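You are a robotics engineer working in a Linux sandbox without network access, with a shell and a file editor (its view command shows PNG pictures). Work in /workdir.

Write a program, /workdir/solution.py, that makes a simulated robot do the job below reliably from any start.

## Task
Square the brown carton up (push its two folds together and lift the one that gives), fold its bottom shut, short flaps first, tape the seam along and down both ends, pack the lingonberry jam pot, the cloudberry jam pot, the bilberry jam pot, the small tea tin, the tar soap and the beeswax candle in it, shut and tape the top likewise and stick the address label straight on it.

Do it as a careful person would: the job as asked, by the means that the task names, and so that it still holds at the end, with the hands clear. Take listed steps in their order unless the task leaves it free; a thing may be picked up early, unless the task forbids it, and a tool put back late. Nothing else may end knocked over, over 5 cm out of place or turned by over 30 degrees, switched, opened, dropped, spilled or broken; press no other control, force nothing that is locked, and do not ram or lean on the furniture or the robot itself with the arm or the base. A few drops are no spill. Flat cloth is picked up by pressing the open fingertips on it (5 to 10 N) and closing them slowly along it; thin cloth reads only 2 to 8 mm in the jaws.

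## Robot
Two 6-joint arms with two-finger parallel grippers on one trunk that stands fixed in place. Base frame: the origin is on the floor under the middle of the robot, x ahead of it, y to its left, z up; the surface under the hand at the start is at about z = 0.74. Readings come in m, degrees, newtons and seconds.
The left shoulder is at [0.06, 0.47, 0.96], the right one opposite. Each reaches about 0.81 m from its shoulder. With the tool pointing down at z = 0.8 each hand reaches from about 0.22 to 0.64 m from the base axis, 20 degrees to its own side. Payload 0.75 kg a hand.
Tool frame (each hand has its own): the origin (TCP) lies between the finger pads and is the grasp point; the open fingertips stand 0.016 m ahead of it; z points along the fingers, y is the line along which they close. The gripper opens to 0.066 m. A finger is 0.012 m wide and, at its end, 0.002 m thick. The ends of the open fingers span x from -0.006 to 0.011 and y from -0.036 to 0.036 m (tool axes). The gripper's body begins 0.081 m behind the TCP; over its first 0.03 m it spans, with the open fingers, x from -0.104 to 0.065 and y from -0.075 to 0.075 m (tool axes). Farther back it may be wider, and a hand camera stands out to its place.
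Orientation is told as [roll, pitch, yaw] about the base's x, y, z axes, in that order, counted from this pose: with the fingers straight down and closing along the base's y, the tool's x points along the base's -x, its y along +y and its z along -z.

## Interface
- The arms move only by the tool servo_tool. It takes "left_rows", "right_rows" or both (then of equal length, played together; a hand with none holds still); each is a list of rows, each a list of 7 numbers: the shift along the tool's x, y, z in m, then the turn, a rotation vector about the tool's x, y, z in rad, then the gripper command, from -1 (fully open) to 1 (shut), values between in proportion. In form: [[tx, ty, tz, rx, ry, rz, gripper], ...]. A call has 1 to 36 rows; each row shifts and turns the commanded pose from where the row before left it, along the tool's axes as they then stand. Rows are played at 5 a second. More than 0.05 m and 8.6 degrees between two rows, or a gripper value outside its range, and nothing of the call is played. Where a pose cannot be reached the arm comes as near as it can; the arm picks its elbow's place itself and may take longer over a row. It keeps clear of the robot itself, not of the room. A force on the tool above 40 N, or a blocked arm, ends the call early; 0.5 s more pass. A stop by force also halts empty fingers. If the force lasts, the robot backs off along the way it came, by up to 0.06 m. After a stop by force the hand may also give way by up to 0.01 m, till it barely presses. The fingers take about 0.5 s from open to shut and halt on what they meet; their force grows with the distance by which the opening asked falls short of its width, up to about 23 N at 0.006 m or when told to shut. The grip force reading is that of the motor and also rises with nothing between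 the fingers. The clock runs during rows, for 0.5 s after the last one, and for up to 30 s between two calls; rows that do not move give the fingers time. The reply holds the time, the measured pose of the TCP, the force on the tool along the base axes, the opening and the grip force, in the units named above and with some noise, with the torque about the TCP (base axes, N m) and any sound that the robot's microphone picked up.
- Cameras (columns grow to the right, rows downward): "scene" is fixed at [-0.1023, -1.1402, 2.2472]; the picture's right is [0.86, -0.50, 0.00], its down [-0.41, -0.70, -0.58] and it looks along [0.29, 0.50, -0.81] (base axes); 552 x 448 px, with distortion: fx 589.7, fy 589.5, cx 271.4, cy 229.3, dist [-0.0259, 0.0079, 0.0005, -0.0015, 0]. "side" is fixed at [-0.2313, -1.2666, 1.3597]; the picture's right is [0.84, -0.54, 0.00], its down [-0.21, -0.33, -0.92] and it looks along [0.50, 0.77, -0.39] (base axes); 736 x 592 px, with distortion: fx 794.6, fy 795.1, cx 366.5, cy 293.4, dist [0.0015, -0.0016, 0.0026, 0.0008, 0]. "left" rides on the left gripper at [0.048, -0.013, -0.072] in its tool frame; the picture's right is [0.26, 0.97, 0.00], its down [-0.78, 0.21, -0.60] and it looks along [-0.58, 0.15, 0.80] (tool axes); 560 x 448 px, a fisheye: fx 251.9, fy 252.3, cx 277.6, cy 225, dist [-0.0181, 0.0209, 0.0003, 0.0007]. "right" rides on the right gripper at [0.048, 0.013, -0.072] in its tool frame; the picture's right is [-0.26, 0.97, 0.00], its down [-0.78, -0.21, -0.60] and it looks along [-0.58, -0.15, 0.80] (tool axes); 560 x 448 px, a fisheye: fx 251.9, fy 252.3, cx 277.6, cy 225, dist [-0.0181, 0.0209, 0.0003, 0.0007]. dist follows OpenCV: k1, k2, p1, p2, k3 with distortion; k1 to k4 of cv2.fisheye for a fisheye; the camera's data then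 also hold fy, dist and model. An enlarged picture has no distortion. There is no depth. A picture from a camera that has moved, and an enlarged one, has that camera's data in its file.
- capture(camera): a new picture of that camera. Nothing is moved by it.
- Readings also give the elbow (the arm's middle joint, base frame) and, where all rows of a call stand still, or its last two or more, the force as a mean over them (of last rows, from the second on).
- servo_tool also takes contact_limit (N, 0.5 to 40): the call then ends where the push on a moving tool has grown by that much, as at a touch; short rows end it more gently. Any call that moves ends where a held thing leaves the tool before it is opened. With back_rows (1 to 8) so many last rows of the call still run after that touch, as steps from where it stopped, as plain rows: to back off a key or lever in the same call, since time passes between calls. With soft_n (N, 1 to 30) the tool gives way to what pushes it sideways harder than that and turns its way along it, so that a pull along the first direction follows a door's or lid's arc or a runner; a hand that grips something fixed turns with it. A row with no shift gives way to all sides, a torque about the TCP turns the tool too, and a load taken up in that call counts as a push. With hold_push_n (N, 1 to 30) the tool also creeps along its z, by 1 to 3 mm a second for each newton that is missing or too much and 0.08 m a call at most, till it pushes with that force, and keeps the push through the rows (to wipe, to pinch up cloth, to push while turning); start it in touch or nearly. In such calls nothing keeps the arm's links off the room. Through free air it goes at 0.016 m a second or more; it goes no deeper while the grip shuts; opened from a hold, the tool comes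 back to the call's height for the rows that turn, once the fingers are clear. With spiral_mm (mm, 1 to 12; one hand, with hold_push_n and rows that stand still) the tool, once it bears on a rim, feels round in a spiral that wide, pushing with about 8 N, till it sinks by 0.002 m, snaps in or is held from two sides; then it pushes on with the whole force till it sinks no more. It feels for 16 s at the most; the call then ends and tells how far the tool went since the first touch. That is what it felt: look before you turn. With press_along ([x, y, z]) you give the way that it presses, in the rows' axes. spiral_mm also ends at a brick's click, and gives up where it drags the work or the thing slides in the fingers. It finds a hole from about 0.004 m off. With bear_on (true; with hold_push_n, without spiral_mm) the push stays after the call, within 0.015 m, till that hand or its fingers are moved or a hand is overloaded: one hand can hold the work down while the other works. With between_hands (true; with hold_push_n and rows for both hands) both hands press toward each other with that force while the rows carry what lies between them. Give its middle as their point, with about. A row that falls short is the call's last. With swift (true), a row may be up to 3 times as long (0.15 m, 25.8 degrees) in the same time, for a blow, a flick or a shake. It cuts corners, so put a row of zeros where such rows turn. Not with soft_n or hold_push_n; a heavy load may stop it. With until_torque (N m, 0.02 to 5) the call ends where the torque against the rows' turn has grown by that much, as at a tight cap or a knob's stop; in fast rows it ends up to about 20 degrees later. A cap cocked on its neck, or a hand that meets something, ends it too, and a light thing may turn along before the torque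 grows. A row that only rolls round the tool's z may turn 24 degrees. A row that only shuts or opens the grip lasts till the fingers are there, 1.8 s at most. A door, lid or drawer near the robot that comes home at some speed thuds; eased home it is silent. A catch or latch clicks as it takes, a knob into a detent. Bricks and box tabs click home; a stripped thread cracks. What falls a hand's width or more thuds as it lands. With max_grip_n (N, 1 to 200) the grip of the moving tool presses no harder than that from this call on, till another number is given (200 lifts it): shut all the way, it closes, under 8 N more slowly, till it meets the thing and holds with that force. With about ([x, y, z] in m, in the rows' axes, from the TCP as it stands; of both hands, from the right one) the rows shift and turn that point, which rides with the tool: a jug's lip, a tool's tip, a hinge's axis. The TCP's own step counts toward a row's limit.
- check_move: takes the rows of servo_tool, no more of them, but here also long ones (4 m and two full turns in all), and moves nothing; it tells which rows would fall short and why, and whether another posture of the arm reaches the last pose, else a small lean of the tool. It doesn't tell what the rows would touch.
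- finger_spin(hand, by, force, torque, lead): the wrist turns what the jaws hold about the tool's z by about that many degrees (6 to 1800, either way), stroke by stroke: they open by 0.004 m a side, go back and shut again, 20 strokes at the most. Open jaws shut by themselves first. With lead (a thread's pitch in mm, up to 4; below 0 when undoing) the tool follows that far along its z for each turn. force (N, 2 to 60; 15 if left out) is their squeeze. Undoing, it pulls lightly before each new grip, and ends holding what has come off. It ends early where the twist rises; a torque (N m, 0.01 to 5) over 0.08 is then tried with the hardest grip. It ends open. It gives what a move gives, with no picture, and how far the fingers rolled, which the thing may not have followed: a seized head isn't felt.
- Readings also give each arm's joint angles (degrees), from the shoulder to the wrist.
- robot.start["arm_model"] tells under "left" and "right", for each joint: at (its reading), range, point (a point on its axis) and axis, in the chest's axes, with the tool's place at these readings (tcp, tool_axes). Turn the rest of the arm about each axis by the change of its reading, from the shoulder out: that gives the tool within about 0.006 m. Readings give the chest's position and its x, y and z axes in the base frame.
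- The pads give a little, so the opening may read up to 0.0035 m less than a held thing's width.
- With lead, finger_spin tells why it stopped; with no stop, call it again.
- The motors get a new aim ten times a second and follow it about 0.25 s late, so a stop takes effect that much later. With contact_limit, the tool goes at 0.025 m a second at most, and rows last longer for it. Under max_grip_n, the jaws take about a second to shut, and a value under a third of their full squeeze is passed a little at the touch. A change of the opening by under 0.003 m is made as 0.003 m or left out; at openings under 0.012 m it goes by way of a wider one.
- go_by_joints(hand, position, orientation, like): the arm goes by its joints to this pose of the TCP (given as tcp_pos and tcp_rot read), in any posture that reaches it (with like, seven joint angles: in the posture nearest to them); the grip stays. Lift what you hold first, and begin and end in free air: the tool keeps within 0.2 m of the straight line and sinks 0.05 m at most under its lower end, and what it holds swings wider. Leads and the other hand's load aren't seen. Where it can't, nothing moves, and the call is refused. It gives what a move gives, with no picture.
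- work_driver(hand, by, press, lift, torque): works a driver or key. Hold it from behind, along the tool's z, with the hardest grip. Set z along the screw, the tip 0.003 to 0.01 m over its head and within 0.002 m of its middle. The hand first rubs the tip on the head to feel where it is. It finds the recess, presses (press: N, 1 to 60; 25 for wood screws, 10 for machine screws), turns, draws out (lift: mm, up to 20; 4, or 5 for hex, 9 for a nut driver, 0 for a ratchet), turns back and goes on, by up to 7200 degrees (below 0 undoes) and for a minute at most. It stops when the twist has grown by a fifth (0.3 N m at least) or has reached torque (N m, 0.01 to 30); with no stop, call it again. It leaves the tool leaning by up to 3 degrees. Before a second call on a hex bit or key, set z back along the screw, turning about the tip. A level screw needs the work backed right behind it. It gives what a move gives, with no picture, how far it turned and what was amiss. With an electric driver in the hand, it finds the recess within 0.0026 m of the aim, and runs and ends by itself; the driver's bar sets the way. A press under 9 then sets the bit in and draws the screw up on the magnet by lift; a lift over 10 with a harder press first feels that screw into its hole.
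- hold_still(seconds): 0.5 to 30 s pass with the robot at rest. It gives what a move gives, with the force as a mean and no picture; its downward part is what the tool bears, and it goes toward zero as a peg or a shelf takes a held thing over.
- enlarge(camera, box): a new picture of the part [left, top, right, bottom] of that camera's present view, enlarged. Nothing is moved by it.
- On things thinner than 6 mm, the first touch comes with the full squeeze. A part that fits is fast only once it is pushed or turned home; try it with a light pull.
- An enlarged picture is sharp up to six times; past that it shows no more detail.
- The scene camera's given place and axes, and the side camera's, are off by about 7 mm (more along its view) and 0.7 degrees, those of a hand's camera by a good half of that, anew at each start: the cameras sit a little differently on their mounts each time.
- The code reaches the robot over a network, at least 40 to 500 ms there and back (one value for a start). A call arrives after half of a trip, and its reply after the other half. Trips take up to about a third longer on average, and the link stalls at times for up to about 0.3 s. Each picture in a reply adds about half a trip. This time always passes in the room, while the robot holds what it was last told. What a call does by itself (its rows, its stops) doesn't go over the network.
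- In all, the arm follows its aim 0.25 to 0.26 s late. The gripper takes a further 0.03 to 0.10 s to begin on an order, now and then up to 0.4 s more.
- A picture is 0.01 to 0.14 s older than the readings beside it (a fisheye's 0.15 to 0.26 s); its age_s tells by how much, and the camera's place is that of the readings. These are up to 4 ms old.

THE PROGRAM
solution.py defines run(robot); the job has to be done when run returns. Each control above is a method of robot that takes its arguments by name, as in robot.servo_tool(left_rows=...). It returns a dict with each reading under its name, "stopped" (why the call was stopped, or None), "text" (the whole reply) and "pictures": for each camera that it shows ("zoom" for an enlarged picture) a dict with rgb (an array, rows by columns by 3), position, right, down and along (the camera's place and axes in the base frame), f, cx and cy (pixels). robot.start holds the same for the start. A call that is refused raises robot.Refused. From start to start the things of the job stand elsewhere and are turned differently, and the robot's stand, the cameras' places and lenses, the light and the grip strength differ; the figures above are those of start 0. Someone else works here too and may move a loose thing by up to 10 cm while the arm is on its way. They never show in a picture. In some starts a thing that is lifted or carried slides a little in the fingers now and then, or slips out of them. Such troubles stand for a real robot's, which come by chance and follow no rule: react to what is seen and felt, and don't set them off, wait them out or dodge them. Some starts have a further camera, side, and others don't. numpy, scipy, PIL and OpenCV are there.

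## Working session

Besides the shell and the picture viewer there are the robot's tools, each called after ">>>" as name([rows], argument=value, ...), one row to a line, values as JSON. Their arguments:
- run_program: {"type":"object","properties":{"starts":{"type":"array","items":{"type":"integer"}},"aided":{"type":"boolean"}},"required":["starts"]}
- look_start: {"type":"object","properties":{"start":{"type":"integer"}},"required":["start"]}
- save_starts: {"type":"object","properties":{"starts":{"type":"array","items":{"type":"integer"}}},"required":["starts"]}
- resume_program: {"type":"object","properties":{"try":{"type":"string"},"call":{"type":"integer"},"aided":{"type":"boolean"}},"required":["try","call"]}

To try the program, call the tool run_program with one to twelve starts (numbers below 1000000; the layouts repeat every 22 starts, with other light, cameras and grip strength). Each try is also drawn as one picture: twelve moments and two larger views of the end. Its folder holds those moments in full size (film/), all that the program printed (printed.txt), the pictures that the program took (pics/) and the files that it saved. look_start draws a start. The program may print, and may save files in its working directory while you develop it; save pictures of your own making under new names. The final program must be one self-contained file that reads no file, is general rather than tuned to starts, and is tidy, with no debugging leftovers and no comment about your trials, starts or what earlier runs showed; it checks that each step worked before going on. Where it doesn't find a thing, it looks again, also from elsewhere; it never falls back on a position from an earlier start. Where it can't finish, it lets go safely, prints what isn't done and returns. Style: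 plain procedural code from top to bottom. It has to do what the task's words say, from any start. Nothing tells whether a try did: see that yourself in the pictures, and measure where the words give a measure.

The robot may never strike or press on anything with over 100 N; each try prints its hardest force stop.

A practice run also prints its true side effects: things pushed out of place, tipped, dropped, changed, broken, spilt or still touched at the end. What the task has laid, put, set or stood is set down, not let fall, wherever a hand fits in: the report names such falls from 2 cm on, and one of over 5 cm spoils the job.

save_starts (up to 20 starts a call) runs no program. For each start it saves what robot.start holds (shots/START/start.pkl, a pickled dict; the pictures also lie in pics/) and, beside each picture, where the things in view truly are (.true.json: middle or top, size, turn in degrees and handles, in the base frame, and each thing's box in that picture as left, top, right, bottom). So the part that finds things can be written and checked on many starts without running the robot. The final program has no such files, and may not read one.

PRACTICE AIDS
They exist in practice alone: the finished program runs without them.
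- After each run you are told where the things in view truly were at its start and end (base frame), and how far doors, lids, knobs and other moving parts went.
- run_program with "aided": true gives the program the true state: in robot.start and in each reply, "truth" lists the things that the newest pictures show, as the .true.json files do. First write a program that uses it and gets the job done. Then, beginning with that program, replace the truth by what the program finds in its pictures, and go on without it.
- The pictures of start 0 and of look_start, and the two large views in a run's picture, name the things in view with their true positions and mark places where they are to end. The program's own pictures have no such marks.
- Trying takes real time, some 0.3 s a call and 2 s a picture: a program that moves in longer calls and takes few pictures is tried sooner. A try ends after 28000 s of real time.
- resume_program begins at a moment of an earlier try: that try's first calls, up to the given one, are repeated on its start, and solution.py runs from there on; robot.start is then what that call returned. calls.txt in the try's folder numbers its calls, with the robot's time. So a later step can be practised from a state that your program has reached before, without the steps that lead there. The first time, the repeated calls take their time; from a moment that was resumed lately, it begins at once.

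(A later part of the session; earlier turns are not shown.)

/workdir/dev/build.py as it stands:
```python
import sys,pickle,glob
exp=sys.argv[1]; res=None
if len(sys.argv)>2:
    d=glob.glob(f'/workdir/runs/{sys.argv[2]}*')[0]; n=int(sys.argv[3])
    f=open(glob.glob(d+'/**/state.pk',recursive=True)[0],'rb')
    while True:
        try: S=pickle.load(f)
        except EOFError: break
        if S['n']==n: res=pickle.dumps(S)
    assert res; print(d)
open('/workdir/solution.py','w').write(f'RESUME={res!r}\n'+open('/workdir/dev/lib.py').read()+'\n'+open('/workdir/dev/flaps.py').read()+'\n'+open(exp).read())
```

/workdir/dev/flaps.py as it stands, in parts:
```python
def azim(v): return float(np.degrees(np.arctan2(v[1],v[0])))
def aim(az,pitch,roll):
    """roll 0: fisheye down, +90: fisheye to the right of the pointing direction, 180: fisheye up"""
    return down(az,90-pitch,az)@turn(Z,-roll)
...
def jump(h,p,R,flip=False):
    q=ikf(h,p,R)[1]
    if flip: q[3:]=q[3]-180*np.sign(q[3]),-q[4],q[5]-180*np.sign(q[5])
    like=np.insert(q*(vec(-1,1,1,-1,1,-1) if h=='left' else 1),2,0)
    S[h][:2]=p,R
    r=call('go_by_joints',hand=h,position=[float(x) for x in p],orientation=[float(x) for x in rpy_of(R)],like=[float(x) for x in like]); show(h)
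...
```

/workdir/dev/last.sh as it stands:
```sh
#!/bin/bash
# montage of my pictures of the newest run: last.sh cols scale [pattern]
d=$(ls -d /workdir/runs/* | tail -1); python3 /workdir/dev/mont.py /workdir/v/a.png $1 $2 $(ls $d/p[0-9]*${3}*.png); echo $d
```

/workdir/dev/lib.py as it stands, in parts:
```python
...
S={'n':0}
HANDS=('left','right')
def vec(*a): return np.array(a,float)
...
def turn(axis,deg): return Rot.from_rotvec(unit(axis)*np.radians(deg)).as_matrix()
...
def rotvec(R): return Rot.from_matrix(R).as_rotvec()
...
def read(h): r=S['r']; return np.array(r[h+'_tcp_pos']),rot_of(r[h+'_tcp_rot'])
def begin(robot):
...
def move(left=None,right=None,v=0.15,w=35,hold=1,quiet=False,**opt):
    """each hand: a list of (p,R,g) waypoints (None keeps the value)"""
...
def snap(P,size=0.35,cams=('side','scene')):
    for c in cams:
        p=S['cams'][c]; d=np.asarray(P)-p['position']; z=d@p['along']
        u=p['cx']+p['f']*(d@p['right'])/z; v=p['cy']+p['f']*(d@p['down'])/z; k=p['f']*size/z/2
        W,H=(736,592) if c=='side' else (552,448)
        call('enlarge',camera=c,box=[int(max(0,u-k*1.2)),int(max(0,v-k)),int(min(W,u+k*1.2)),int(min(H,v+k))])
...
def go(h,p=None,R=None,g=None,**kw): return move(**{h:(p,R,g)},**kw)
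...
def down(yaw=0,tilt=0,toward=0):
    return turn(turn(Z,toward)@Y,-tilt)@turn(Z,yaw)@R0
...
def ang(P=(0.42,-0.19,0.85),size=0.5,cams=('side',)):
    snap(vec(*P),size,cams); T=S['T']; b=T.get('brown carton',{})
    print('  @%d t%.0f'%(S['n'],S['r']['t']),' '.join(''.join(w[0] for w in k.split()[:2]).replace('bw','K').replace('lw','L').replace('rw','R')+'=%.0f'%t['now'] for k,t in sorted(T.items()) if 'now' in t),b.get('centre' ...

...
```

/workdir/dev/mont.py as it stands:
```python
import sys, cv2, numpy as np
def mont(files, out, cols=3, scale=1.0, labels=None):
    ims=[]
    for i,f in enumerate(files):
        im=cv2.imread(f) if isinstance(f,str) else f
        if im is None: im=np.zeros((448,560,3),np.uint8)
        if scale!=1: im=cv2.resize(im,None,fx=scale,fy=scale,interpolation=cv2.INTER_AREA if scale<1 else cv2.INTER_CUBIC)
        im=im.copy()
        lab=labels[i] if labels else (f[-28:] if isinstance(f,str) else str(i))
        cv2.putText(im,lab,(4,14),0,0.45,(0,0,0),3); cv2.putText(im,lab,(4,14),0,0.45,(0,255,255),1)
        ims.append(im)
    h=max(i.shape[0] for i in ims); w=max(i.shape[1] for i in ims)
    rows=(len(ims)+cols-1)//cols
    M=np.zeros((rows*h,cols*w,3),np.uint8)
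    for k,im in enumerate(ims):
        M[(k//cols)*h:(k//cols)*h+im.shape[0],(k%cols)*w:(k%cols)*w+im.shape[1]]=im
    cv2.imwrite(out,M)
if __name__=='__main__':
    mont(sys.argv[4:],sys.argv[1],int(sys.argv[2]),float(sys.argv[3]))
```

View /workdir/v/a.png

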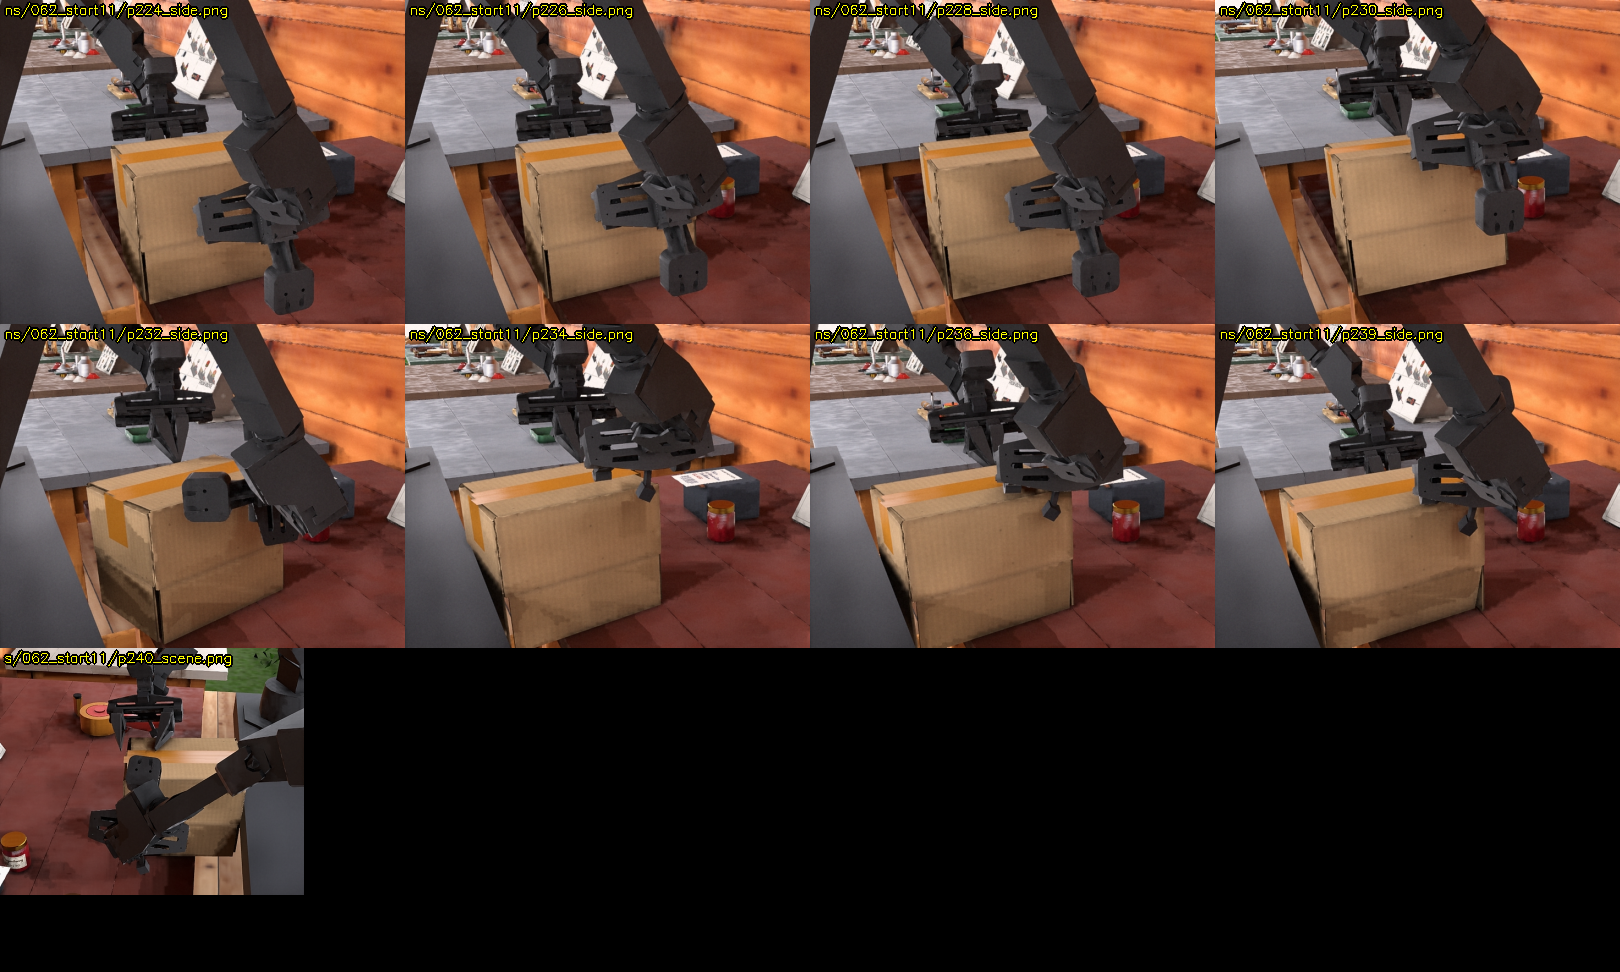

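```bash
cd /workdir
cat > dev/e.py <<'E'
def run(robot):
    begin(robot)
    c=vec(0.3585,-0.056,0.914); P=c-0.03*Z
    go('left',S['left'][0]+0.08*Z+0.05*Y,quiet=True)
    jump('right',c+0.08*Z-0.03*Y,down(0))
    sg=1
    for name,R,g in (('closed',down(0),1.),('open',down(0),-1.),('open y+10',down(0,10,0),-1.),('open y-10',down(0,-10,0),-1.),('closed x10',down(0,10,90),1.),('closed y+25',down(0,25,0),1.)):
        p=c-0.03*Y+0.016*Z
        go('right',p+0.03*Z,R,g,quiet=True); go('right',p-0.006*Z,v=0.04,quiet=True); f0=S['r']['right_force']; p0=read('right')[0]; b0=vec(*S['T']['brown carton']['centre'])
        go('right',p-0.006*Z+sg*0.03*X,v=0.03,quiet=True); f1=S['r']['right_force']; p1=read('right')[0]
        go('right',p+0.03*Z+sg*0.03*X,quiet=True); snap(P,0.45,['side'])
        d=vec(*S['T']['brown carton']['centre'])-b0
        print(name,'F',np.round(f0),np.round(f1),'hand',((p1-p0)*1000).round(),'box',(d*1000).round(),S['T']['brown carton']['yaw']); c=c+d*vec(1,1,0)
        if abs(d[0])>0.008: sg=-sg
E
python3 dev/build.py dev/e.py 061 219 && python3 dev/dry.py | tail -1
```

```text
/workdir/runs/061_start11
dry ok 251
```

>>> resume_program(try="061_start11", call=219, aided=true)

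```text
start 11: the program ran to its end; ended at 382 s after 32 calls; force stops 0; side effects: none; picture: runs/063_start11/film.png
truly, at the start (base frame, m): brown carton middle [0.463, -0.125, 0.742], turned -96.0 degrees; lingonberry jam pot middle [0.582, 0.04, 0.771], turned -177.0 degrees; brown carton inside top [0.422, -0.121, 0.818], turned -96.0 degrees; cloudberry jam pot middle [0.36, 0.078, 0.771], turned 178.0 degrees; bilberry jam pot middle [0.352, 0.171, 0.771], turned 70.0 degrees; small tea tin middle [0.45, 0.185, 0.774], turned -1.0 degrees; tar soap middle [0.494, 0.282, 0.753], turned -86.0 degrees; beeswax candle middle [0.452, 0.042, 0.769], turned -46.0 degrees; address label middle [0.625, 0.159, 0.815], turned -93.0 degrees; brown carton left bottom flap middle [0.384, -0.087, 0.748], turned to 0.0 degrees (shut 90.0, open 0.0); brown carton front bottom flap middle [0.378, -0.117, 0.742], turned to 0.0 degrees (shut 90.0, open 0.0); brown carton left wall middle [0.466, -0.095, 0.748], turned to 2.0 degrees (shut 90.0, open 0.0); brown carton back bottom flap middle [0.363, -0.266, 0.751], turned to 0.0 degrees (shut 90.0, open 0.0); brown carton right bottom flap middle [0.364, -0.296, 0.744], turned to -0.0 degrees (shut 90.0, open 0.0); brown carton back wall middle [0.449, -0.274, 0.751], turned to 178.0 degrees (shut 90.0, open 0.0); brown carton right wall middle [0.446, -0.304, 0.744], turned to 2.0 degrees (shut 90.0, open 0.0)
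truly, at the end (base frame, m): brown carton middle [0.354, 0.029, 0.864], turned -179.0 degrees; lingonberry jam pot middle [0.592, 0.039, 0.771], turned 179.0 degrees; brown carton inside top [0.356, -0.048, 0.906], turned -179.0 degrees; cloudberry jam pot middle [0.418, 0.371, 0.771], turned 176.0 degrees; bilberry jam pot middle [0.352, 0.171, 0.771], turned 70.0 degrees; small tea tin middle [0.45, 0.185, 0.774], turned -1.0 degrees; tar soap middle [0.494, 0.282, 0.753], turned -86.0 degrees; beeswax candle middle [0.331, 0.297, 0.769], turned -47.0 degrees; address label middle [0.625, 0.159, 0.815], turned -93.0 degrees; brown carton back bottom flap middle [0.35, -0.087, 0.912], turned to 90.3 degrees (shut 90.0, open 0.0); brown carton back wall middle [0.351, -0.125, 0.864], turned to 92.4 degrees (shut 90.0, open 0.0); brown carton right bottom flap middle [0.284, -0.051, 0.908], turned to 90.0 degrees (shut 90.0, open 0.0); brown carton front bottom flap middle [0.355, -0.009, 0.912], turned to 90.3 degrees (shut 90.0, open 0.0); brown carton left bottom flap middle [0.421, -0.046, 0.908], turned to 90.0 degrees (shut 90.0, open 0.0); brown carton right wall middle [0.246, -0.05, 0.864], turned to 87.6 degrees (shut 90.0, open 0.0); brown carton left wall middle [0.459, -0.046, 0.864], turned to 87.6 degrees (shut 90.0, open 0.0)
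truly, parts that move: brown carton left bottom flap turns from 90 (shut) to 0 (open) degrees: 0 at the start, 0 to 90 on the way, 90 at the end; brown carton front bottom flap turns from 90 (shut) to 0 (open) degrees: 0 at the start, 0 to 90.3 on the way, 90.3 at the end; brown carton left wall turns from 90 (shut) to 0 (open) degrees: 2 at the start, 2 to 87.6 on the way, 87.6 at the end; brown carton back bottom flap turns from 90 (shut) to 0 (open) degrees: 0 at the start, 0 to 90.3 on the way, 90.3 at the end; brown carton right bottom flap turns from 90 (shut) to 0 (open) degrees: -0 at the start, -0 to 90 on the way, 90 at the end; brown carton back wall turns from 90 (shut) to 0 (open) degrees: 178 at the start, 92.4 to 178 on the way, 92.4 at the end; brown carton right wall turns from 90 (shut) to 0 (open) degrees: 2 at the start, 2 to 87.6 on the way, 87.6 at the end; brown carton front top flap turns from 90 (shut) to 0 (open) degrees: 0.7 at the start, 0.7 to 0.7 on the way, 0.7 at the end
[221] r p [ 0.358 -0.088  0.987] e [ 0 -2 -7] [-0.7  0.7  0. ] F [ -6 -10  -4] gap 0.066 j [52 27 66  0 88 52]
closed F [ 3.  5. 17.] [-10.  -8.  12.] hand [19.  6.  0.] box [17.  5.  0.] -178.0
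open F [ 4.  4. 16.] [ 9.  7. 13.] hand [-16.  -8.  -0.] box [-20.  -9.   0.] -178.0
open y+10 F [ 0.  3. 16.] [-8. -7. 12.] hand [21.  6.  0.] box [19.  2.  0.] -178.0
open y-10 F [-2. -1. 11.] [12.  7. 14.] hand [-14.  -6.  -0.] box [-21.  -7.   0.] -179.0
closed x10 F [ 1.  3. 17.] [-10.  -5.  13.] hand [21.  5.  0.] box [21.  1.  0.] -178.0
closed y+25 F [-0.  3. 17.] [ 8.  7. 12.] hand [-14.  -7.   0.] box [-22.  -9.   0.] -179.0
```

```bash
cd /workdir; cat > dev/e.py <<'E'
def run(robot):
    begin(robot)
    c=vec(0.3585,-0.056,0.87); e=turn(Z,1)@X; f=np.cross(Z,e); P=c+0.03*Z
    def L(out,z,pitch,g):
        R=aim(azim(-f),pitch,0); return c+(0.0785+out)*f+z*Z-R@(UNDER if pitch else 0.016*Z),R,g
    def Rr(out,z,pitch,g):
        R=aim(azim(f),pitch,0); return c-(0.0785+out)*f+z*Z-R@(UNDER if pitch else 0.016*Z),R,g
    go('left',S['left'][0]+0.08*Z,quiet=True)
    jump('left',*L(0.05,0.12,10,1.)[:2]); jump('right',*Rr(0.06,0.08,10,1.)[:2])
    for pitch,g,sq in ((0,-1.,0.01),(0,-1.,0.022),(20,-1.,0.01),(20,1.,0.01)):
        def both(o,z,**k): move(left=[L(o,z,pitch,g)],right=[Rr(o,z,pitch,g)],**k)
        print('---',pitch,g,sq)
        both(0.02,0,quiet=True); both(-sq,0,v=0.03); both(-sq,0.03,v=0.03); ang(P,0.45); both(-sq,0,v=0.03,quiet=True); both(0.02,0,quiet=True)
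E
python3 dev/build.py dev/e.py 061 219 && python3 dev/dry.py | tail -1
```

```text
/workdir/runs/061_start11
dry ok 242<string>:19: UserWarning: Gimbal lock detected. Setting third angle to zero since it is not possible to uniquely determine all angles.
```

>>> resume_program(try="061_start11", call=219, aided=true)

```text
start 11: the program ran to its end; ended at 380 s after 27 calls; force stops 0; side effects: none; picture: runs/064_start11/film.png
truly, at the start (base frame, m): brown carton middle [0.463, -0.125, 0.742], turned -96.0 degrees; lingonberry jam pot middle [0.582, 0.04, 0.771], turned -177.0 degrees; brown carton inside top [0.422, -0.121, 0.818], turned -96.0 degrees; cloudberry jam pot middle [0.36, 0.078, 0.771], turned 178.0 degrees; bilberry jam pot middle [0.352, 0.171, 0.771], turned 70.0 degrees; small tea tin middle [0.45, 0.185, 0.774], turned -1.0 degrees; tar soap middle [0.494, 0.282, 0.753], turned -86.0 degrees; beeswax candle middle [0.452, 0.042, 0.769], turned -46.0 degrees; address label middle [0.625, 0.159, 0.815], turned -93.0 degrees; brown carton left bottom flap middle [0.384, -0.087, 0.748], turned to 0.0 degrees (shut 90.0, open 0.0); brown carton front bottom flap middle [0.378, -0.117, 0.742], turned to 0.0 degrees (shut 90.0, open 0.0); brown carton left wall middle [0.466, -0.095, 0.748], turned to 2.0 degrees (shut 90.0, open 0.0); brown carton back bottom flap middle [0.363, -0.266, 0.751], turned to 0.0 degrees (shut 90.0, open 0.0); brown carton right bottom flap middle [0.364, -0.296, 0.744], turned to -0.0 degrees (shut 90.0, open 0.0); brown carton back wall middle [0.449, -0.274, 0.751], turned to 178.0 degrees (shut 90.0, open 0.0); brown carton right wall middle [0.446, -0.304, 0.744], turned to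 2.0 degrees (shut 90.0, open 0.0)
truly, at the end (base frame, m): brown carton middle [0.384, 0.021, 0.864], turned -176.0 degrees; lingonberry jam pot middle [0.592, 0.039, 0.771], turned 179.0 degrees; brown carton inside top [0.389, -0.056, 0.906], turned -176.0 degrees; cloudberry jam pot middle [0.418, 0.371, 0.771], turned 176.0 degrees; bilberry jam pot middle [0.352, 0.171, 0.771], turned 70.0 degrees; small tea tin middle [0.45, 0.185, 0.774], turned -1.0 degrees; tar soap middle [0.494, 0.282, 0.753], turned -86.0 degrees; beeswax candle middle [0.331, 0.297, 0.769], turned -47.0 degrees; address label middle [0.625, 0.159, 0.815], turned -93.0 degrees; brown carton back wall middle [0.388, -0.133, 0.864], turned to 92.4 degrees (shut 90.0, open 0.0); brown carton back bottom flap middle [0.386, -0.095, 0.912], turned to 90.2 degrees (shut 90.0, open 0.0); brown carton front top flap middle [0.384, 0.021, 0.778], turned to 0.6 degrees (shut 90.0, open 0.0); brown carton back top flap middle [0.388, -0.132, 0.778], turned to 1.1 degrees (shut 90.0, open 0.0); brown carton front bottom flap middle [0.386, -0.017, 0.912], turned to 90.2 degrees (shut 90.0, open 0.0); brown carton right bottom flap middle [0.318, -0.062, 0.908], turned to 89.9 degrees (shut 90.0, open 0.0); brown carton right wall middle [0.279, -0.063, 0.864], turned to 87.6 degrees (shut 90.0, open 0.0)
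truly, parts that move: brown carton left bottom flap turns from 90 (shut) to 0 (open) degrees: 0 at the start, 0 to 90 on the way, 90 at the end; brown carton front bottom flap turns from 90 (shut) to 0 (open) degrees: 0 at the start, 0 to 90.3 on the way, 90.2 at the end; brown carton left wall turns from 90 (shut) to 0 (open) degrees: 2 at the start, 2 to 2 on the way, 2 at the end; brown carton back bottom flap turns from 90 (shut) to 0 (open) degrees: 0 at the start, 0 to 90.2 on the way, 90.2 at the end; brown carton right bottom flap turns from 90 (shut) to 0 (open) degrees: -0 at the start, -0 to 90 on the way, 89.9 at the end; brown carton back wall turns from 90 (shut) to 0 (open) degrees: 178 at the start, 92.4 to 178 on the way, 92.4 at the end; brown carton right wall turns from 90 (shut) to 0 (open) degrees: 2 at the start, 2 to 87.6 on the way, 87.6 at the end; brown carton front top flap turns from 90 (shut) to 0 (open) degrees: 0.7 at the start, -0.2 to 1.4 on the way, 0.6 at the end
 [-6  3  2] gap 0.0 j [  32   15  121  107   59 -137]
[222] r p [ 0.362 -0.212  0.946] e [ 0 -1 -3] [-0.6 -0.1  0.1] F [2 1 3] gap 0.066 j [  11   17  129   92   76 -145]
--- 0 -1.0 0.01
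[224] l p [0.367 0.042 0.864] e [10 13 -6] [0.5 0.4 1.8] F [-8 15  8] gap 0.0654 j [  38   43  112  128   74 -160]
[224] r p [ 0.368 -0.154  0.867] e [  8 -14  -3] [-0.2  0.6 -2.3] F [ -6 -12   7] gap 0.066 j [  21   39  124  111   83 -164]
[225] l p [0.371 0.042 0.879] e [ 14  14 -21] [1.4 1.6 2.4] F [  7   4 -10] gap 0.0654 j [  37   40  112  127   71 -157]
[225] r p [ 0.371 -0.154  0.886] e [ 11 -13 -14] [-0.7  1.7 -2.7] F [  6  -7 -10] gap 0.066 j [  21   35  124  111   82 -159]
  @226 t354 bb=90 bt=2 K=92 fb=90 ft=0 lb=90 rb=90 [0.379, 0.018, 0.878] 179.0 88
--- 0 -1.0 0.022
[230] l p [0.376 0.041 0.861] e [19 25 -9] [0.9 1.  2.7] F [-11  29  10] gap 0.0657 j [  37   44  110  128   73 -159]
[230] r p [ 0.38  -0.156  0.866] e [ 20 -27  -4] [-0.3  0.9 -4.2] F [ -6 -26   8] gap 0.0657 j [  20   40  122  112   83 -163]
[231] l p [0.379 0.041 0.872] e [ 22  25 -28] [2.2 1.8 3.2] F [  7  13 -14] gap 0.066 j [  37   41  111  127   70 -157]
[231] r p [ 0.384 -0.156  0.887] e [ 24 -27 -13] [-0.6  1.7 -4.8] F [  7 -18  -8] gap 0.0654 j [  20   36  123  112   81 -159]
  @232 t362 bb=90 bt=1 K=92 fb=90 ft=-0 rb=90 R=88 [0.4, 0.017, 0.873] -180.0 86
--- 20 -1.0 0.01
[236] l p [0.363 0.043 0.863] e [ 6 14 -9] [1.4 1.2 1.6] F [-6 13  4] gap 0.0657 j [  39   32  113  113   49 -144]
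[236] r p [ 0.365 -0.154  0.864] e [  5 -14  -8] [-1.   1.3 -1.7] F [ -5 -10   3] gap 0.066 j [  23   27  125  100   61 -149]
[237] l p [0.364 0.043 0.88 ] e [  7  14 -22] [2.  2.3 1.9] F [ 3  5 -8] gap 0.0657 j [  39   30  113  110   48 -139]
[237] r p [ 0.365 -0.154  0.887] e [  5 -13 -15] [-1.3  2.3 -1.8] F [ 2 -6 -7] gap 0.066 j [  23   23  125   98   60 -143]
  @238 t369 bb=90 bt=1 K=92 fb=90 ft=1 rb=90 R=88 [0.385, 0.019, 0.864] 180.0 89
--- 20 1.0 0.01
[242] l p [0.361 0.042 0.861] e [  4  13 -10] [1.4 1.  1. ] F [-7 14  4] gap 0.0 j [  39   33  113  113   50 -145]
[242] r p [ 0.363 -0.153  0.866] e [  3 -13  -6] [-0.9  0.7 -1.4] F [ -5 -10   5] gap 0.0 j [  23   27  125  100   61 -149]
[243] l p [0.361 0.042 0.878] e [  4  13 -23] [2.  2.1 1.2] F [ 1  6 -7] gap 0.0 j [  39   30  113  109   48 -139]
[243] r p [ 0.364 -0.153  0.888] e [  4 -12 -14] [-1.2  2.  -1.5] F [ 2 -6 -7] gap 0.0 j [  23   23  125   98   60 -143]
  @244 t377 bb=90 bt=1 K=92 fb=90 ft=1 rb=90 R=88 [0.383, 0.021, 0.864] -175.0 88
```

```bash
cd /workdir
cat > dev/e.py <<'E'
def run(robot):
    begin(robot)
    c=vec(0.3585,-0.056,0.856); e=turn(Z,1)@X; f=np.cross(Z,e); P=c+0.03*Z; SG=1
    def L(out,z=0.,th=0.):
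        R=aim(azim(-f),5,0); return c+turn(f,SG*th)@(-0.014*Z)+(0.0785+out)*f+z*Z-R@vec(0.002,0,0.016),R,1.
    def Rr(out,z=0.,th=0.):
        R=turn(f,SG*th)@aim(azim(f),7*np.cos(np.radians(th)),180); return c-(0.0785+out)*f+z*Z-R@vec(0.002,0,0.016),R,-1.
    go('left',S['left'][0]+0.08*Z,quiet=True)
    jump('left',*L(0.05,0.12)[:2]); jump('right',*Rr(0.06,0.08)[:2],flip=True)
    move(left=[L(0.02,0.03),L(0.015)],right=[Rr(0.03,0.03),Rr(0.02)])
    dl=L(0.015)[0]-read('left')[0]; dr=Rr(0.02)[0]-read('right')[0]
    def both(ws,**k): move(left=[(L(ol,z,th)[0]+dl-x*e,)+L(0)[1:] for ol,o,z,th,x in ws],right=[(Rr(o,z,th)[0]+dr-x*e,)+Rr(o,z,th)[1:] for ol,o,z,th,x in ws],**k)
    both([(0.015,-0.008,0,0,0)],v=0.03,quiet=True); ang(P,0.45)
    q=(-0.008,-0.022)
    both([q+(0,0,0.008)],v=0.03); ang(P,0.45)
    both([q+(0.10,0,0.008)],v=0.06); ang(P,0.45)
    both([q+(0.10,th,0.008) for th in (15,30,45,60,75,90)],w=30); ang(P,0.45)
    both([q+(0.10,th,0.008) for th in (105,120,135,150,165,180)],w=30); ang(P,0.45)
    both([q+(-0.048,180,0.008)],v=0.06); ang(P,0.45)
    both([(0.02,0.015,-0.048,180,0)],v=0.04); both([(0.05,0.05,-0.03,180,0),(0.07,0.07,0.1,180,0)],quiet=True); ang(P,0.45,('side','scene'))
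E
python3 dev/build.py dev/e.py 061 219 && python3 dev/dry.py | tail -2
```

```text
/workdir/runs/061_start11
dry ok 231
```

>>> resume_program(try="061_start11", call=219, aided=true)

```text
start 11: the program ran to its end; ended at 374 s after 20 calls; force stops 0; side effects: none; picture: runs/065_start11/film.png
truly, at the start (base frame, m): brown carton middle [0.463, -0.125, 0.742], turned -96.0 degrees; lingonberry jam pot middle [0.582, 0.04, 0.771], turned -177.0 degrees; brown carton inside top [0.422, -0.121, 0.818], turned -96.0 degrees; cloudberry jam pot middle [0.36, 0.078, 0.771], turned 178.0 degrees; bilberry jam pot middle [0.352, 0.171, 0.771], turned 70.0 degrees; small tea tin middle [0.45, 0.185, 0.774], turned -1.0 degrees; tar soap middle [0.494, 0.282, 0.753], turned -86.0 degrees; beeswax candle middle [0.452, 0.042, 0.769], turned -46.0 degrees; address label middle [0.625, 0.159, 0.815], turned -93.0 degrees; brown carton left bottom flap middle [0.384, -0.087, 0.748], turned to 0.0 degrees (shut 90.0, open 0.0); brown carton front bottom flap middle [0.378, -0.117, 0.742], turned to 0.0 degrees (shut 90.0, open 0.0); brown carton left wall middle [0.466, -0.095, 0.748], turned to 2.0 degrees (shut 90.0, open 0.0); brown carton back bottom flap middle [0.363, -0.266, 0.751], turned to 0.0 degrees (shut 90.0, open 0.0); brown carton right bottom flap middle [0.364, -0.296, 0.744], turned to -0.0 degrees (shut 90.0, open 0.0); brown carton back wall middle [0.449, -0.274, 0.751], turned to 178.0 degrees (shut 90.0, open 0.0); brown carton right wall middle [0.446, -0.304, 0.744], turned to 2.0 degrees (shut 90.0, open 0.0)
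truly, at the end (base frame, m): brown carton middle [0.346, 0.025, 0.79], turned 5.0 degrees; lingonberry jam pot middle [0.592, 0.039, 0.771], turned 179.0 degrees; brown carton inside top [0.352, -0.052, 0.748], turned 5.0 degrees; cloudberry jam pot middle [0.418, 0.371, 0.771], turned 176.0 degrees; bilberry jam pot middle [0.345, 0.178, 0.771], turned 60.0 degrees; small tea tin middle [0.45, 0.185, 0.774], turned -1.0 degrees; tar soap middle [0.494, 0.282, 0.753], turned -86.0 degrees; beeswax candle middle [0.331, 0.297, 0.769], turned -47.0 degrees; address label middle [0.625, 0.159, 0.815], turned -93.0 degrees; brown carton front top flap middle [0.346, 0.025, 0.876], turned to -0.1 degrees (shut 90.0, open 0.0); brown carton back top flap middle [0.365, -0.127, 0.876], turned to 0.9 degrees (shut 90.0, open 0.0); brown carton back wall middle [0.365, -0.128, 0.79], turned to 92.5 degrees (shut 90.0, open 0.0); brown carton right top flap middle [0.462, -0.042, 0.872], turned to -0.1 degrees (shut 90.0, open 0.0); brown carton left top flap middle [0.249, -0.06, 0.872], turned to 0.1 degrees (shut 90.0, open 0.0); brown carton back bottom flap middle [0.362, -0.09, 0.742], turned to 90.2 degrees (shut 90.0, open 0.0); brown carton front bottom flap middle [0.349, -0.013, 0.742], turned to 90.2 degrees (shut 90.0, open 0.0)
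truly, parts that move: brown carton left bottom flap turns from 90 (shut) to 0 (open) degrees: 0 at the start, 0 to 90 on the way, 89.9 at the end; brown carton front bottom flap turns from 90 (shut) to 0 (open) degrees: 0 at the start, 0 to 90.3 on the way, 90.2 at the end; brown carton left wall turns from 90 (shut) to 0 (open) degrees: 2 at the start, 2 to 2 on the way, 2 at the end; brown carton back bottom flap turns from 90 (shut) to 0 (open) degrees: 0 at the start, 0 to 90.2 on the way, 90.2 at the end; brown carton right bottom flap turns from 90 (shut) to 0 (open) degrees: -0 at the start, -0 to 90 on the way, 89.9 at the end; brown carton back wall turns from 90 (shut) to 0 (open) degrees: 178 at the start, 92.4 to 178 on the way, 92.5 at the end; brown carton right wall turns from 90 (shut) to 0 (open) degrees: 2 at the start, 2 to 87.6 on the way, 87.5 at the end; brown carton front top flap turns from 90 (shut) to 0 (open) degrees: 0.7 at the start, -0.1 to 0.7 on the way, -0.1 at the end
 -0.211  0.934] e [ 2 -1 -2] [-0.4 -0.1 -0.6] F [2 1 3] gap 0.066 j [  11   21  130  -84  -78 -150]
[223] l p [0.354 0.057 0.839] e [-3  4 -6] [ 0.9  0.9 -0.2] F [-4  4  6] gap 0.0 j [  36   43  115  123   71 -161]
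[223] r p [ 0.358 -0.174  0.851] e [-3 -3 -5] [-0.5  0.7  0.2] F [-4 -2  6] gap 0.066 j [  18   37  126  -76  -78 -162]
  @225 t353 bb=90 bt=1 K=92 fb=90 ft=1 lb=90 rb=90 [0.361, 0.03, 0.864] -179.0 90
[226] l p [0.374 0.052 0.842] e [ 22  26 -10] [1.1 1.2 3.5] F [-8 24  7] gap 0.0 j [  36   43  113  126   69 -160]
[226] r p [ 0.37  -0.144  0.856] e [ 15 -19  -4] [-0.3  0.5 -2.5] F [ -1 -18   7] gap 0.066 j [  23   37  123  -70  -75 -161]
  @227 t355 bb=90 bt=1 K=92 fb=90 ft=1 lb=90 rb=90 [0.379, 0.027, 0.864] 178.0 90
[228] l p [0.379 0.051 0.924] e [ 27  25 -27] [2.4 2.3 3.7] F [  9  10 -13] gap 0.0 j [  36   29  114  120   61 -147]
[228] r p [ 0.372 -0.144  0.95 ] e [ 17 -18 -11] [-0.5  1.1 -3. ] F [  4 -14  -3] gap 0.066 j [  23   20  125  -74  -70 -145]
  @229 t357 bb=90 bt=1 K=92 fb=90 ft=-0 lb=90 rb=90 [0.384, 0.027, 0.945] 178.0 85
[230] l p [0.34  0.032 0.952] e [  2   6 -14] [ 1.1  0.8 -0.3] F [ 3  7 -4] gap 0.0 j [  41   25  117  121   60 -147]
[230] r p [ 0.383 -0.153  0.951] e [ 30 -28 -10] [-1.3 -0.9 -5.3] F [  9 -12  -4] gap 0.066 j [ 21  23 125 -69 -76 -62]
  @231 t362 bb=90 bt=1 K=92 fb=90 ft=-0 lb=90 rb=90 [0.35, 0.015, 0.935] 117.0 86
[232] l p [0.384 0.054 0.969] e [ 32  27 -10] [0.8 1.7 4.7] F [-2 20  1] gap 0.0 j [  36   23  114  119   59 -142]
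[232] r p [ 0.361 -0.142  0.943] e [  6 -17 -22] [-2.4  0.9 -1.7] F [ -4 -16  -9] gap 0.066 j [ 24  20 126 -75 -69  35]
  @233 t366 bb=90 bt=1 K=92 fb=90 ft=-0 lb=90 rb=90 [0.373, 0.028, 0.941] -1.0 91
  !! ['the left wrist leant on something, up to 11 N']
[234] l p [0.382 0.054 0.828] e [30 28 -4] [0.9 1.3 4.7] F [-6 20 11] gap 0.0 j [  36   46  111  127   70 -161]
[234] r p [ 0.358 -0.14   0.809] e [  4 -15  -7] [-1.   1.2 -1.1] F [ -9 -18  11] gap 0.066 j [ 24  45 121 -69 -77  14]
  @235 t370 bb=90 bt=1 K=92 fb=90 ft=-0 lb=90 rb=90 R=88 [0.361, 0.032, 0.806] 0.0 96
  !! ['the left wrist leant on something, up to 12 N']
[236] l p [0.363 0.056 0.83 ] e [ 4  1 -2] [-0.   0.1  0.4] F [ 6 -5  0] gap 0.0 j [  36   46  112  124   72 -162]
[236] r p [ 0.361 -0.162  0.81 ] e [-2 -1 -7] [-0.7  0.6  0.3] F [ 3  2 -1] gap 0.066 j [ 20  45 121 -74 -78  14]
  !! ['the left wrist leant on something, up to 10 N']
  @239 t374 bb=90 bt=1 K=92 fb=90 ft=-0 lt=0 rt=-0 R=88 [0.346, 0.025, 0.79] 5.0 90
```

```bash
cd /workdir; dev/last.sh 4 0.5; head -9 runs/065_start11/printed.txt | cut -c1-160
```

```text
/workdir/runs/065_start11
[221] l p [0.352 0.09  0.958] e [-4  2 -8] [ 0.9  0.9 -0.3] F [-8  4  3] gap 0.0 j [  32   21  122  114   66 -146]
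[222] r p [ 0.363 -0.211  0.934] e [ 2 -1 -2] [-0.4 -0.1 -0.6] F [2 1 3] gap 0.066 j [  11   21  130  -84  -78 -150]
[223] l p [0.354 0.057 0.839] e [-3  4 -6] [ 0.9  0.9 -0.2] F [-4  4  6] gap 0.0 j [  36   43  115  123   71 -161]
[223] r p [ 0.358 -0.174  0.851] e [-3 -3 -5] [-0.5  0.7  0.2] F [-4 -2  6] gap 0.066 j [  18   37  126  -76  -78 -162]
  @225 t353 bb=90 bt=1 K=92 fb=90 ft=1 lb=90 rb=90 [0.361, 0.03, 0.864] -179.0 90
[226] l p [0.374 0.052 0.842] e [ 22  26 -10] [1.1 1.2 3.5] F [-8 24  7] gap 0.0 j [  36   43  113  126   69 -160]
[226] r p [ 0.37  -0.144  0.856] e [ 15 -19  -4] [-0.3  0.5 -2.5] F [ -1 -18   7] gap 0.066 j [  23   37  123  -70  -75 -161]
  @227 t355 bb=90 bt=1 K=92 fb=90 ft=1 lb=90 rb=90 [0.379, 0.027, 0.864] 178.0 90
[228] l p [0.379 0.051 0.924] e [ 27  25 -27] [2.4 2.3 3.7] F [  9  10 -13] gap 0.0 j [  36   29  114  120   61 -147]
```

View /workdir/v/a.png

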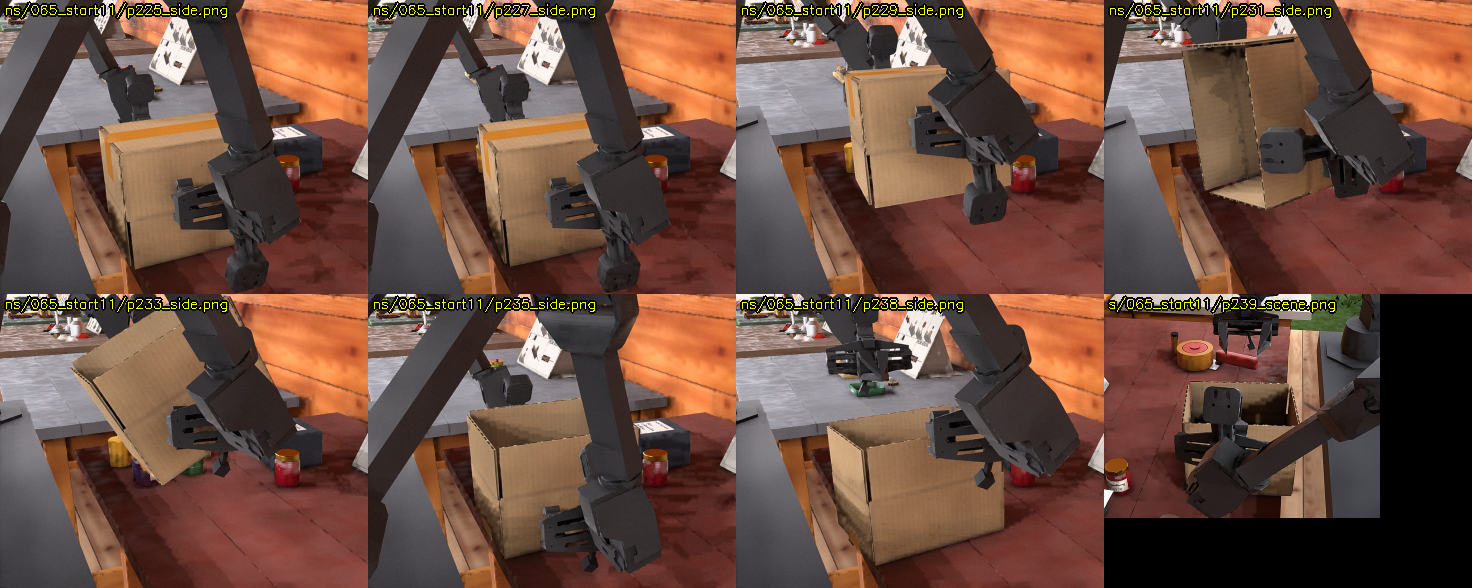

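```bash
cd /workdir
cat > dev/e.py <<'E'
def run(robot):
    begin(robot)
    c=vec(0.3585,-0.056,0.857); e=turn(Z,1)@X; f=np.cross(Z,e); P=c+0.03*Z-0.06*Y
    B={h:[np.zeros(3),np.zeros(3)] for h in HANDS}
    def pose(h,out,d,th):
        s=1 if h=='left' else -1
        R=turn(f,th)@aim(azim(-s*f),6*np.cos(np.radians(th)),180); return c+d+s*(0.0785+out)*f-R@vec(0.002,0,0.016),R,float(s)
    def both(ws,trim=0.8,**k):
        W={h:[pose(h,w[i],w[2],w[3]) for w in ws] for i,h in enumerate(HANDS)}
        move(**{h:[(p+B[h][0],Rot.from_rotvec(B[h][1]).as_matrix()@R,g) for p,R,g in W[h]] for h in HANDS},quiet=True,**k)
        for h in HANDS:
            p,R=read(h); dp=W[h][-1][0]-p; dr=rotvec(W[h][-1][1]@R.T)
            print('  ',S['n'],h[0],(-dp*1000).round(),np.degrees(-dr).round(1),np.round(S['r'][h+'_force']),end='')
            if ws[-1][0]<0 or ws[-1][1]<0: dp=dp-f*(dp@f)
            B[h][0]+=trim*dp; B[h][1]+=trim*dr
        print()
    o=0*Z
    go('left',S['left'][0]+0.08*Z,quiet=True)
    jump('left',*pose('left',0.05,0.12*Z,0)[:2],flip=True); jump('right',*pose('right',0.06,0.08*Z,0)[:2],flip=True)
    both([(0.02,0.03,0.03*Z,0),(0.015,0.02,o,0)])
    both([(0.015,-0.008,o,0)],v=0.03,trim=0)
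    q=(-0.002,-0.022)
    both([q+(o,0)],v=0.03); ang(P,0.5)
    up=0.10*Z
    both([q+(up,0)],v=0.06); up=up-0.08*f
    both([q+(up,0)],v=0.06); ang(P,0.5)
    for t0 in (0,45,90,135):
        both([q+(up,t0+th) for th in (15,30,45)],w=30); ang(P,0.5)
    both([q+(up,th) for th in (195,205,190,180)],w=30); ang(P,0.5)
    dn=up-0.147*Z
    both([q+(dn+0.03*Z,180)],v=0.06); both([q+(dn,180)],v=0.04,trim=0); ang(P,0.5)
    for h in HANDS: B[h][0]*=vec(0.5,1,0.5)
    both([(0.02,0.015,dn,180)],v=0.04,trim=0); both([(0.05,0.05,dn+0.03*Z,180),(0.07,0.07,dn+0.16*Z,180)]); ang(P,0.5,('side','scene'))
E
python3 dev/build.py dev/e.py 061 219 && python3 dev/dry.py | tail -4
```

```text
/workdir/runs/061_start11
   234 l [-0. -0. -0.] [-0. -0. -0.] [ 3. -3. -4.]   234 r [-0. -0. -0.] [-0.  0. -0.] [ 1.  1. -7.]
   235 l [-0.  0. -0.] [-0. -0. -0.] [ 3. -3. -4.]   235 r [-0. -0. -0.] [ 0. -0.  0.] [ 1.  1. -7.]
   236 l [-0.  0. -0.] [-0. -0. -0.] [ 3. -3. -4.]   236 r [-0. -0. -0.] [ 0. -0.  0.] [ 1.  1. -7.]
dry ok 236
```

>>> resume_program(try="061_start11", call=219, aided=true)

```text
start 11: the program ran to its end; ended at 380 s after 27 calls; force stops 8, the hardest at 54 N; side effects: parcel back bottom is still touched; parcel front bottom is still touched; picture: runs/066_start11/film.png
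truly, at the start (base frame, m): brown carton middle [0.463, -0.125, 0.742], turned -96.0 degrees; lingonberry jam pot middle [0.582, 0.04, 0.771], turned -177.0 degrees; brown carton inside top [0.422, -0.121, 0.818], turned -96.0 degrees; cloudberry jam pot middle [0.36, 0.078, 0.771], turned 178.0 degrees; bilberry jam pot middle [0.352, 0.171, 0.771], turned 70.0 degrees; small tea tin middle [0.45, 0.185, 0.774], turned -1.0 degrees; tar soap middle [0.494, 0.282, 0.753], turned -86.0 degrees; beeswax candle middle [0.452, 0.042, 0.769], turned -46.0 degrees; address label middle [0.625, 0.159, 0.815], turned -93.0 degrees; brown carton left bottom flap middle [0.384, -0.087, 0.748], turned to 0.0 degrees (shut 90.0, open 0.0); brown carton front bottom flap middle [0.378, -0.117, 0.742], turned to 0.0 degrees (shut 90.0, open 0.0); brown carton left wall middle [0.466, -0.095, 0.748], turned to 2.0 degrees (shut 90.0, open 0.0); brown carton back bottom flap middle [0.363, -0.266, 0.751], turned to 0.0 degrees (shut 90.0, open 0.0); brown carton right bottom flap middle [0.364, -0.296, 0.744], turned to -0.0 degrees (shut 90.0, open 0.0); brown carton back wall middle [0.449, -0.274, 0.751], turned to 178.0 degrees (shut 90.0, open 0.0); brown carton right wall middle [0.446, -0.304, 0.744], turned to 2.0 degrees (shut 90.0, open 0.0)
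truly, at the end (base frame, m): brown carton middle [0.382, -0.057, 0.864], turned 163.0 degrees; lingonberry jam pot middle [0.592, 0.039, 0.771], turned 179.0 degrees; brown carton inside top [0.36, -0.13, 0.906], turned 163.0 degrees; cloudberry jam pot middle [0.418, 0.371, 0.771], turned 176.0 degrees; bilberry jam pot middle [0.373, 0.152, 0.771], turned 73.0 degrees; small tea tin middle [0.45, 0.185, 0.774], turned -1.0 degrees; tar soap middle [0.494, 0.282, 0.753], turned -86.0 degrees; beeswax candle middle [0.331, 0.297, 0.769], turned -47.0 degrees; address label middle [0.625, 0.159, 0.815], turned -93.0 degrees; brown carton front bottom flap middle [0.371, -0.093, 0.912], turned to 90.2 degrees (shut 90.0, open 0.0); brown carton back bottom flap middle [0.343, -0.165, 0.912], turned to 90.2 degrees (shut 90.0, open 0.0); brown carton back wall middle [0.332, -0.202, 0.864], turned to 92.4 degrees (shut 90.0, open 0.0); brown carton left bottom flap middle [0.423, -0.148, 0.908], turned to 89.9 degrees (shut 90.0, open 0.0); brown carton right bottom flap middle [0.291, -0.111, 0.908], turned to 89.9 degrees (shut 90.0, open 0.0); brown carton left wall middle [0.459, -0.16, 0.864], turned to 87.6 degrees (shut 90.0, open 0.0); brown carton right wall middle [0.254, -0.098, 0.864], turned to 87.6 degrees (shut 90.0, open 0.0)
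truly, parts that move: brown carton left bottom flap turns from 90 (shut) to 0 (open) degrees: 0 at the start, 0 to 90 on the way, 89.9 at the end; brown carton front bottom flap turns from 90 (shut) to 0 (open) degrees: 0 at the start, 0 to 90.3 on the way, 90.2 at the end; brown carton left wall turns from 90 (shut) to 0 (open) degrees: 2 at the start, 2 to 87.6 on the way, 87.6 at the end; brown carton back bottom flap turns from 90 (shut) to 0 (open) degrees: 0 at the start, 0 to 90.2 on the way, 90.2 at the end; brown carton right bottom flap turns from 90 (shut) to 0 (open) degrees: -0 at the start, -0 to 90 on the way, 89.9 at the end; brown carton back wall turns from 90 (shut) to 0 (open) degrees: 178 at the start, 92.4 to 178 on the way, 92.4 at the end; brown carton right wall turns from 90 (shut) to 0 (open) degrees: 2 at the start, 2 to 87.6 on the way, 87.6 at the end; brown carton front top flap turns from 90 (shut) to 0 (open) degrees: 0.7 at the start, -0.3 to 1.5 on the way, 1.5 at the end
4 -0.9] [ 7. -5. -0.]
  @229 t359 bb=90 bt=1 K=92 fb=90 lb=90 rb=90 R=88 [0.359, -0.073, 0.853] -176.0 59
   230 l [-24.  -2. -24.] [ 2.6 -0.8 -3.2] [-10.  18.  -5.]   230 r [ 21. -20.   6.] [ 0.1 -3.1 -4.9] [  5. -15.   4.]
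  @231 t362 bb=90 bt=1 K=92 fb=90 ft=2 lb=90 rb=90 [0.35, -0.074, 0.886] -175.0 78
  !! ['stopped in row 5 (right hand): the arm was blocked (hand on something outside); the commanded pose is now the measured one']
   232 l [25. 13. -4.] [  1.9 -27.6   0.2] [ 1. -2. -1.]   232 r [ 11. -28.  -2.] [ -0.9 -27.7   0.6] [-3. -1. -1.]
  @233 t364 bb=90 K=92 fb=90 lb=90 L=88 rb=90 R=88 [0.391, -0.06, 0.869] 167.0 90
   234 l [-18.  -8.  10.] [-2.8 22.3  0.1] [ 4. -5. -7.]   234 r [-29.   8.   0.] [ 0.8 23.6  4.6] [ 5.  0. -7.]
  @235 t368 bb=90 K=92 fb=90 lb=90 L=88 rb=90 R=88 [0.382, -0.052, 0.864] 162.0 90
   236 l [-5. -6. 11.] [-1.1  3.9  0.3] [-5.  5.  1.]   236 r [-10.  10.  -0.] [-0.4  4.6  1. ] [-2.  1. -4.]
  @237 t370 bb=90 K=92 fb=90 lb=90 L=88 rb=90 R=88 [0.382, -0.052, 0.864] 162.0 90
   238 l [ 3. -7. -0.] [-0.2  1.  -0.4] [ 7. -6. -3.]   238 r [ 1.  8. -1.] [0.  1.5 0.4] [ 8.  1. -7.]
  @239 t373 bb=90 K=92 fb=90 lb=90 L=88 rb=90 R=88 [0.382, -0.052, 0.864] 162.0 90
  !! ['stopped in row 7 (right hand): the force on the tool passed its limit at 44 N (the readings are from after the stop); the commanded pose is now the measured one']
   240 l [ 7. -9. 98.] [-4.6  1.9  0.3] [ 4. -4. -2.]   240 r [ 5.  8. 87.] [ 3.8 -3.1  0.3] [ 3.  0. -1.]
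  !! ['stopped in row 6 (right hand): the force on the tool passed its limit at 42 N (the readings are from after the stop); the commanded pose is now the measured one']
   241 l [  9.  -8. 129.] [-6.5  2.4  0.5] [0. 0. 0.]   241 r [  5.   8. 117.] [ 5.9 -3.7 -0. ] [ 0. -1.  3.]
  @242 t377 bb=90 K=92 fb=90 lb=90 L=88 rb=90 R=88 [0.383, -0.052, 0.864] 163.0 90
  !! ['stopped in row 6 (right hand): the force on the tool passed its limit at 40 N (the readings are from after the stop); the commanded pose is now the measured one']
   243 l [  9. -30. 129.] [-8.   1.6  0.4] [0. 1. 0.]   243 r [  5.  44. 117.] [ 7.6 -4.3  0.3] [-0. -0.  2.]
  !! ['stopped in row 4 (right hand): the force on the tool passed its limit at 48 N (the readings are from after the stop); the commanded pose is now the measured one']
   244 l [  6. -74. -32.] [-9.2 -0.2 -0. ] [-6.  7.  1.]   244 r [  3.  93. -42.] [ 8.4 -4.6  1. ] [ 2. -2. -0.]
  @246 t380 bb=90 K=92 fb=90 lb=90 L=88 rb=90 R=88 [0.382, -0.057, 0.864] 163.0 90
```

```bash
cd /workdir; dev/last.sh 4 0.5; head -12 runs/066_start11/printed.txt | cut -c1-160
```

```text
/workdir/runs/066_start11
[221] l p [0.353 0.089 0.97 ] e [-3  1 -7] [0.7 1.  0.3] F [-6  2  2] gap 0.0 j [  32   18  122  -67  -64 -143]
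[222] r p [ 0.363 -0.212  0.934] e [ 2 -1 -3] [-0.5  0.1 -0.4] F [1 0 2] gap 0.066 j [  11   21  130  -84  -79 -151]
  !! ['stopped in row 6 (left hand): the force on the tool passed its limit at 52 N (the readings are from after the stop); the commanded pose is now the measur
   223 l [11.  9. 56.] [-2.5  1.4  1.3] [ 6. -4. -0.]   223 r [ -3. -13.  26.] [-0.4  1.2  0.1] [ 6.  2. -8.]
  !! ['stopped in row 7 (left hand): the force on the tool passed its limit at 41 N (the readings are from after the stop); the commanded pose is now the measur
   224 l [13.  8. 58.] [-3.2  1.5  2. ] [-2.  1.  4.]   224 r [ -3. -30.  19.] [-0.2  0.6  0.4] [ 1.  2. -2.]
  !! ['stopped in row 7 (left hand): the force on the tool passed its limit at 40 N (the readings are from after the stop); the commanded pose is now the measur
   225 l [19. 20. 61.] [-4.5  1.4  2.6] [ 3. -2. -1.]   225 r [ -2. -32.  10.] [0.1 0.3 0.5] [ 4.  2. -4.]
  @226 t354 bb=90 bt=2 K=92 fb=90 ft=1 lb=90 rb=90 [0.361, 0.021, 0.864] -179.0 90
  !! ['stopped in row 7 (left hand): the force on the tool passed its limit at 54 N (the readings are from after the stop); the commanded pose is now the measur
   227 l [ 19.  16. -49.] [-0.2 -0.   2.9] [0. 1. 1.]   227 r [  8. -17. -54.] [-1.1 -0.5 -1.8] [ 2. -0.  4.]
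   228 l [-31.   6. -66.] [ 7.4 -1.8 -4.3] [-8. 18. -1.]   228 r [ 7.  1. 11.] [ 1.4  0.4 -0.9] [ 7. -5. -0.]
```

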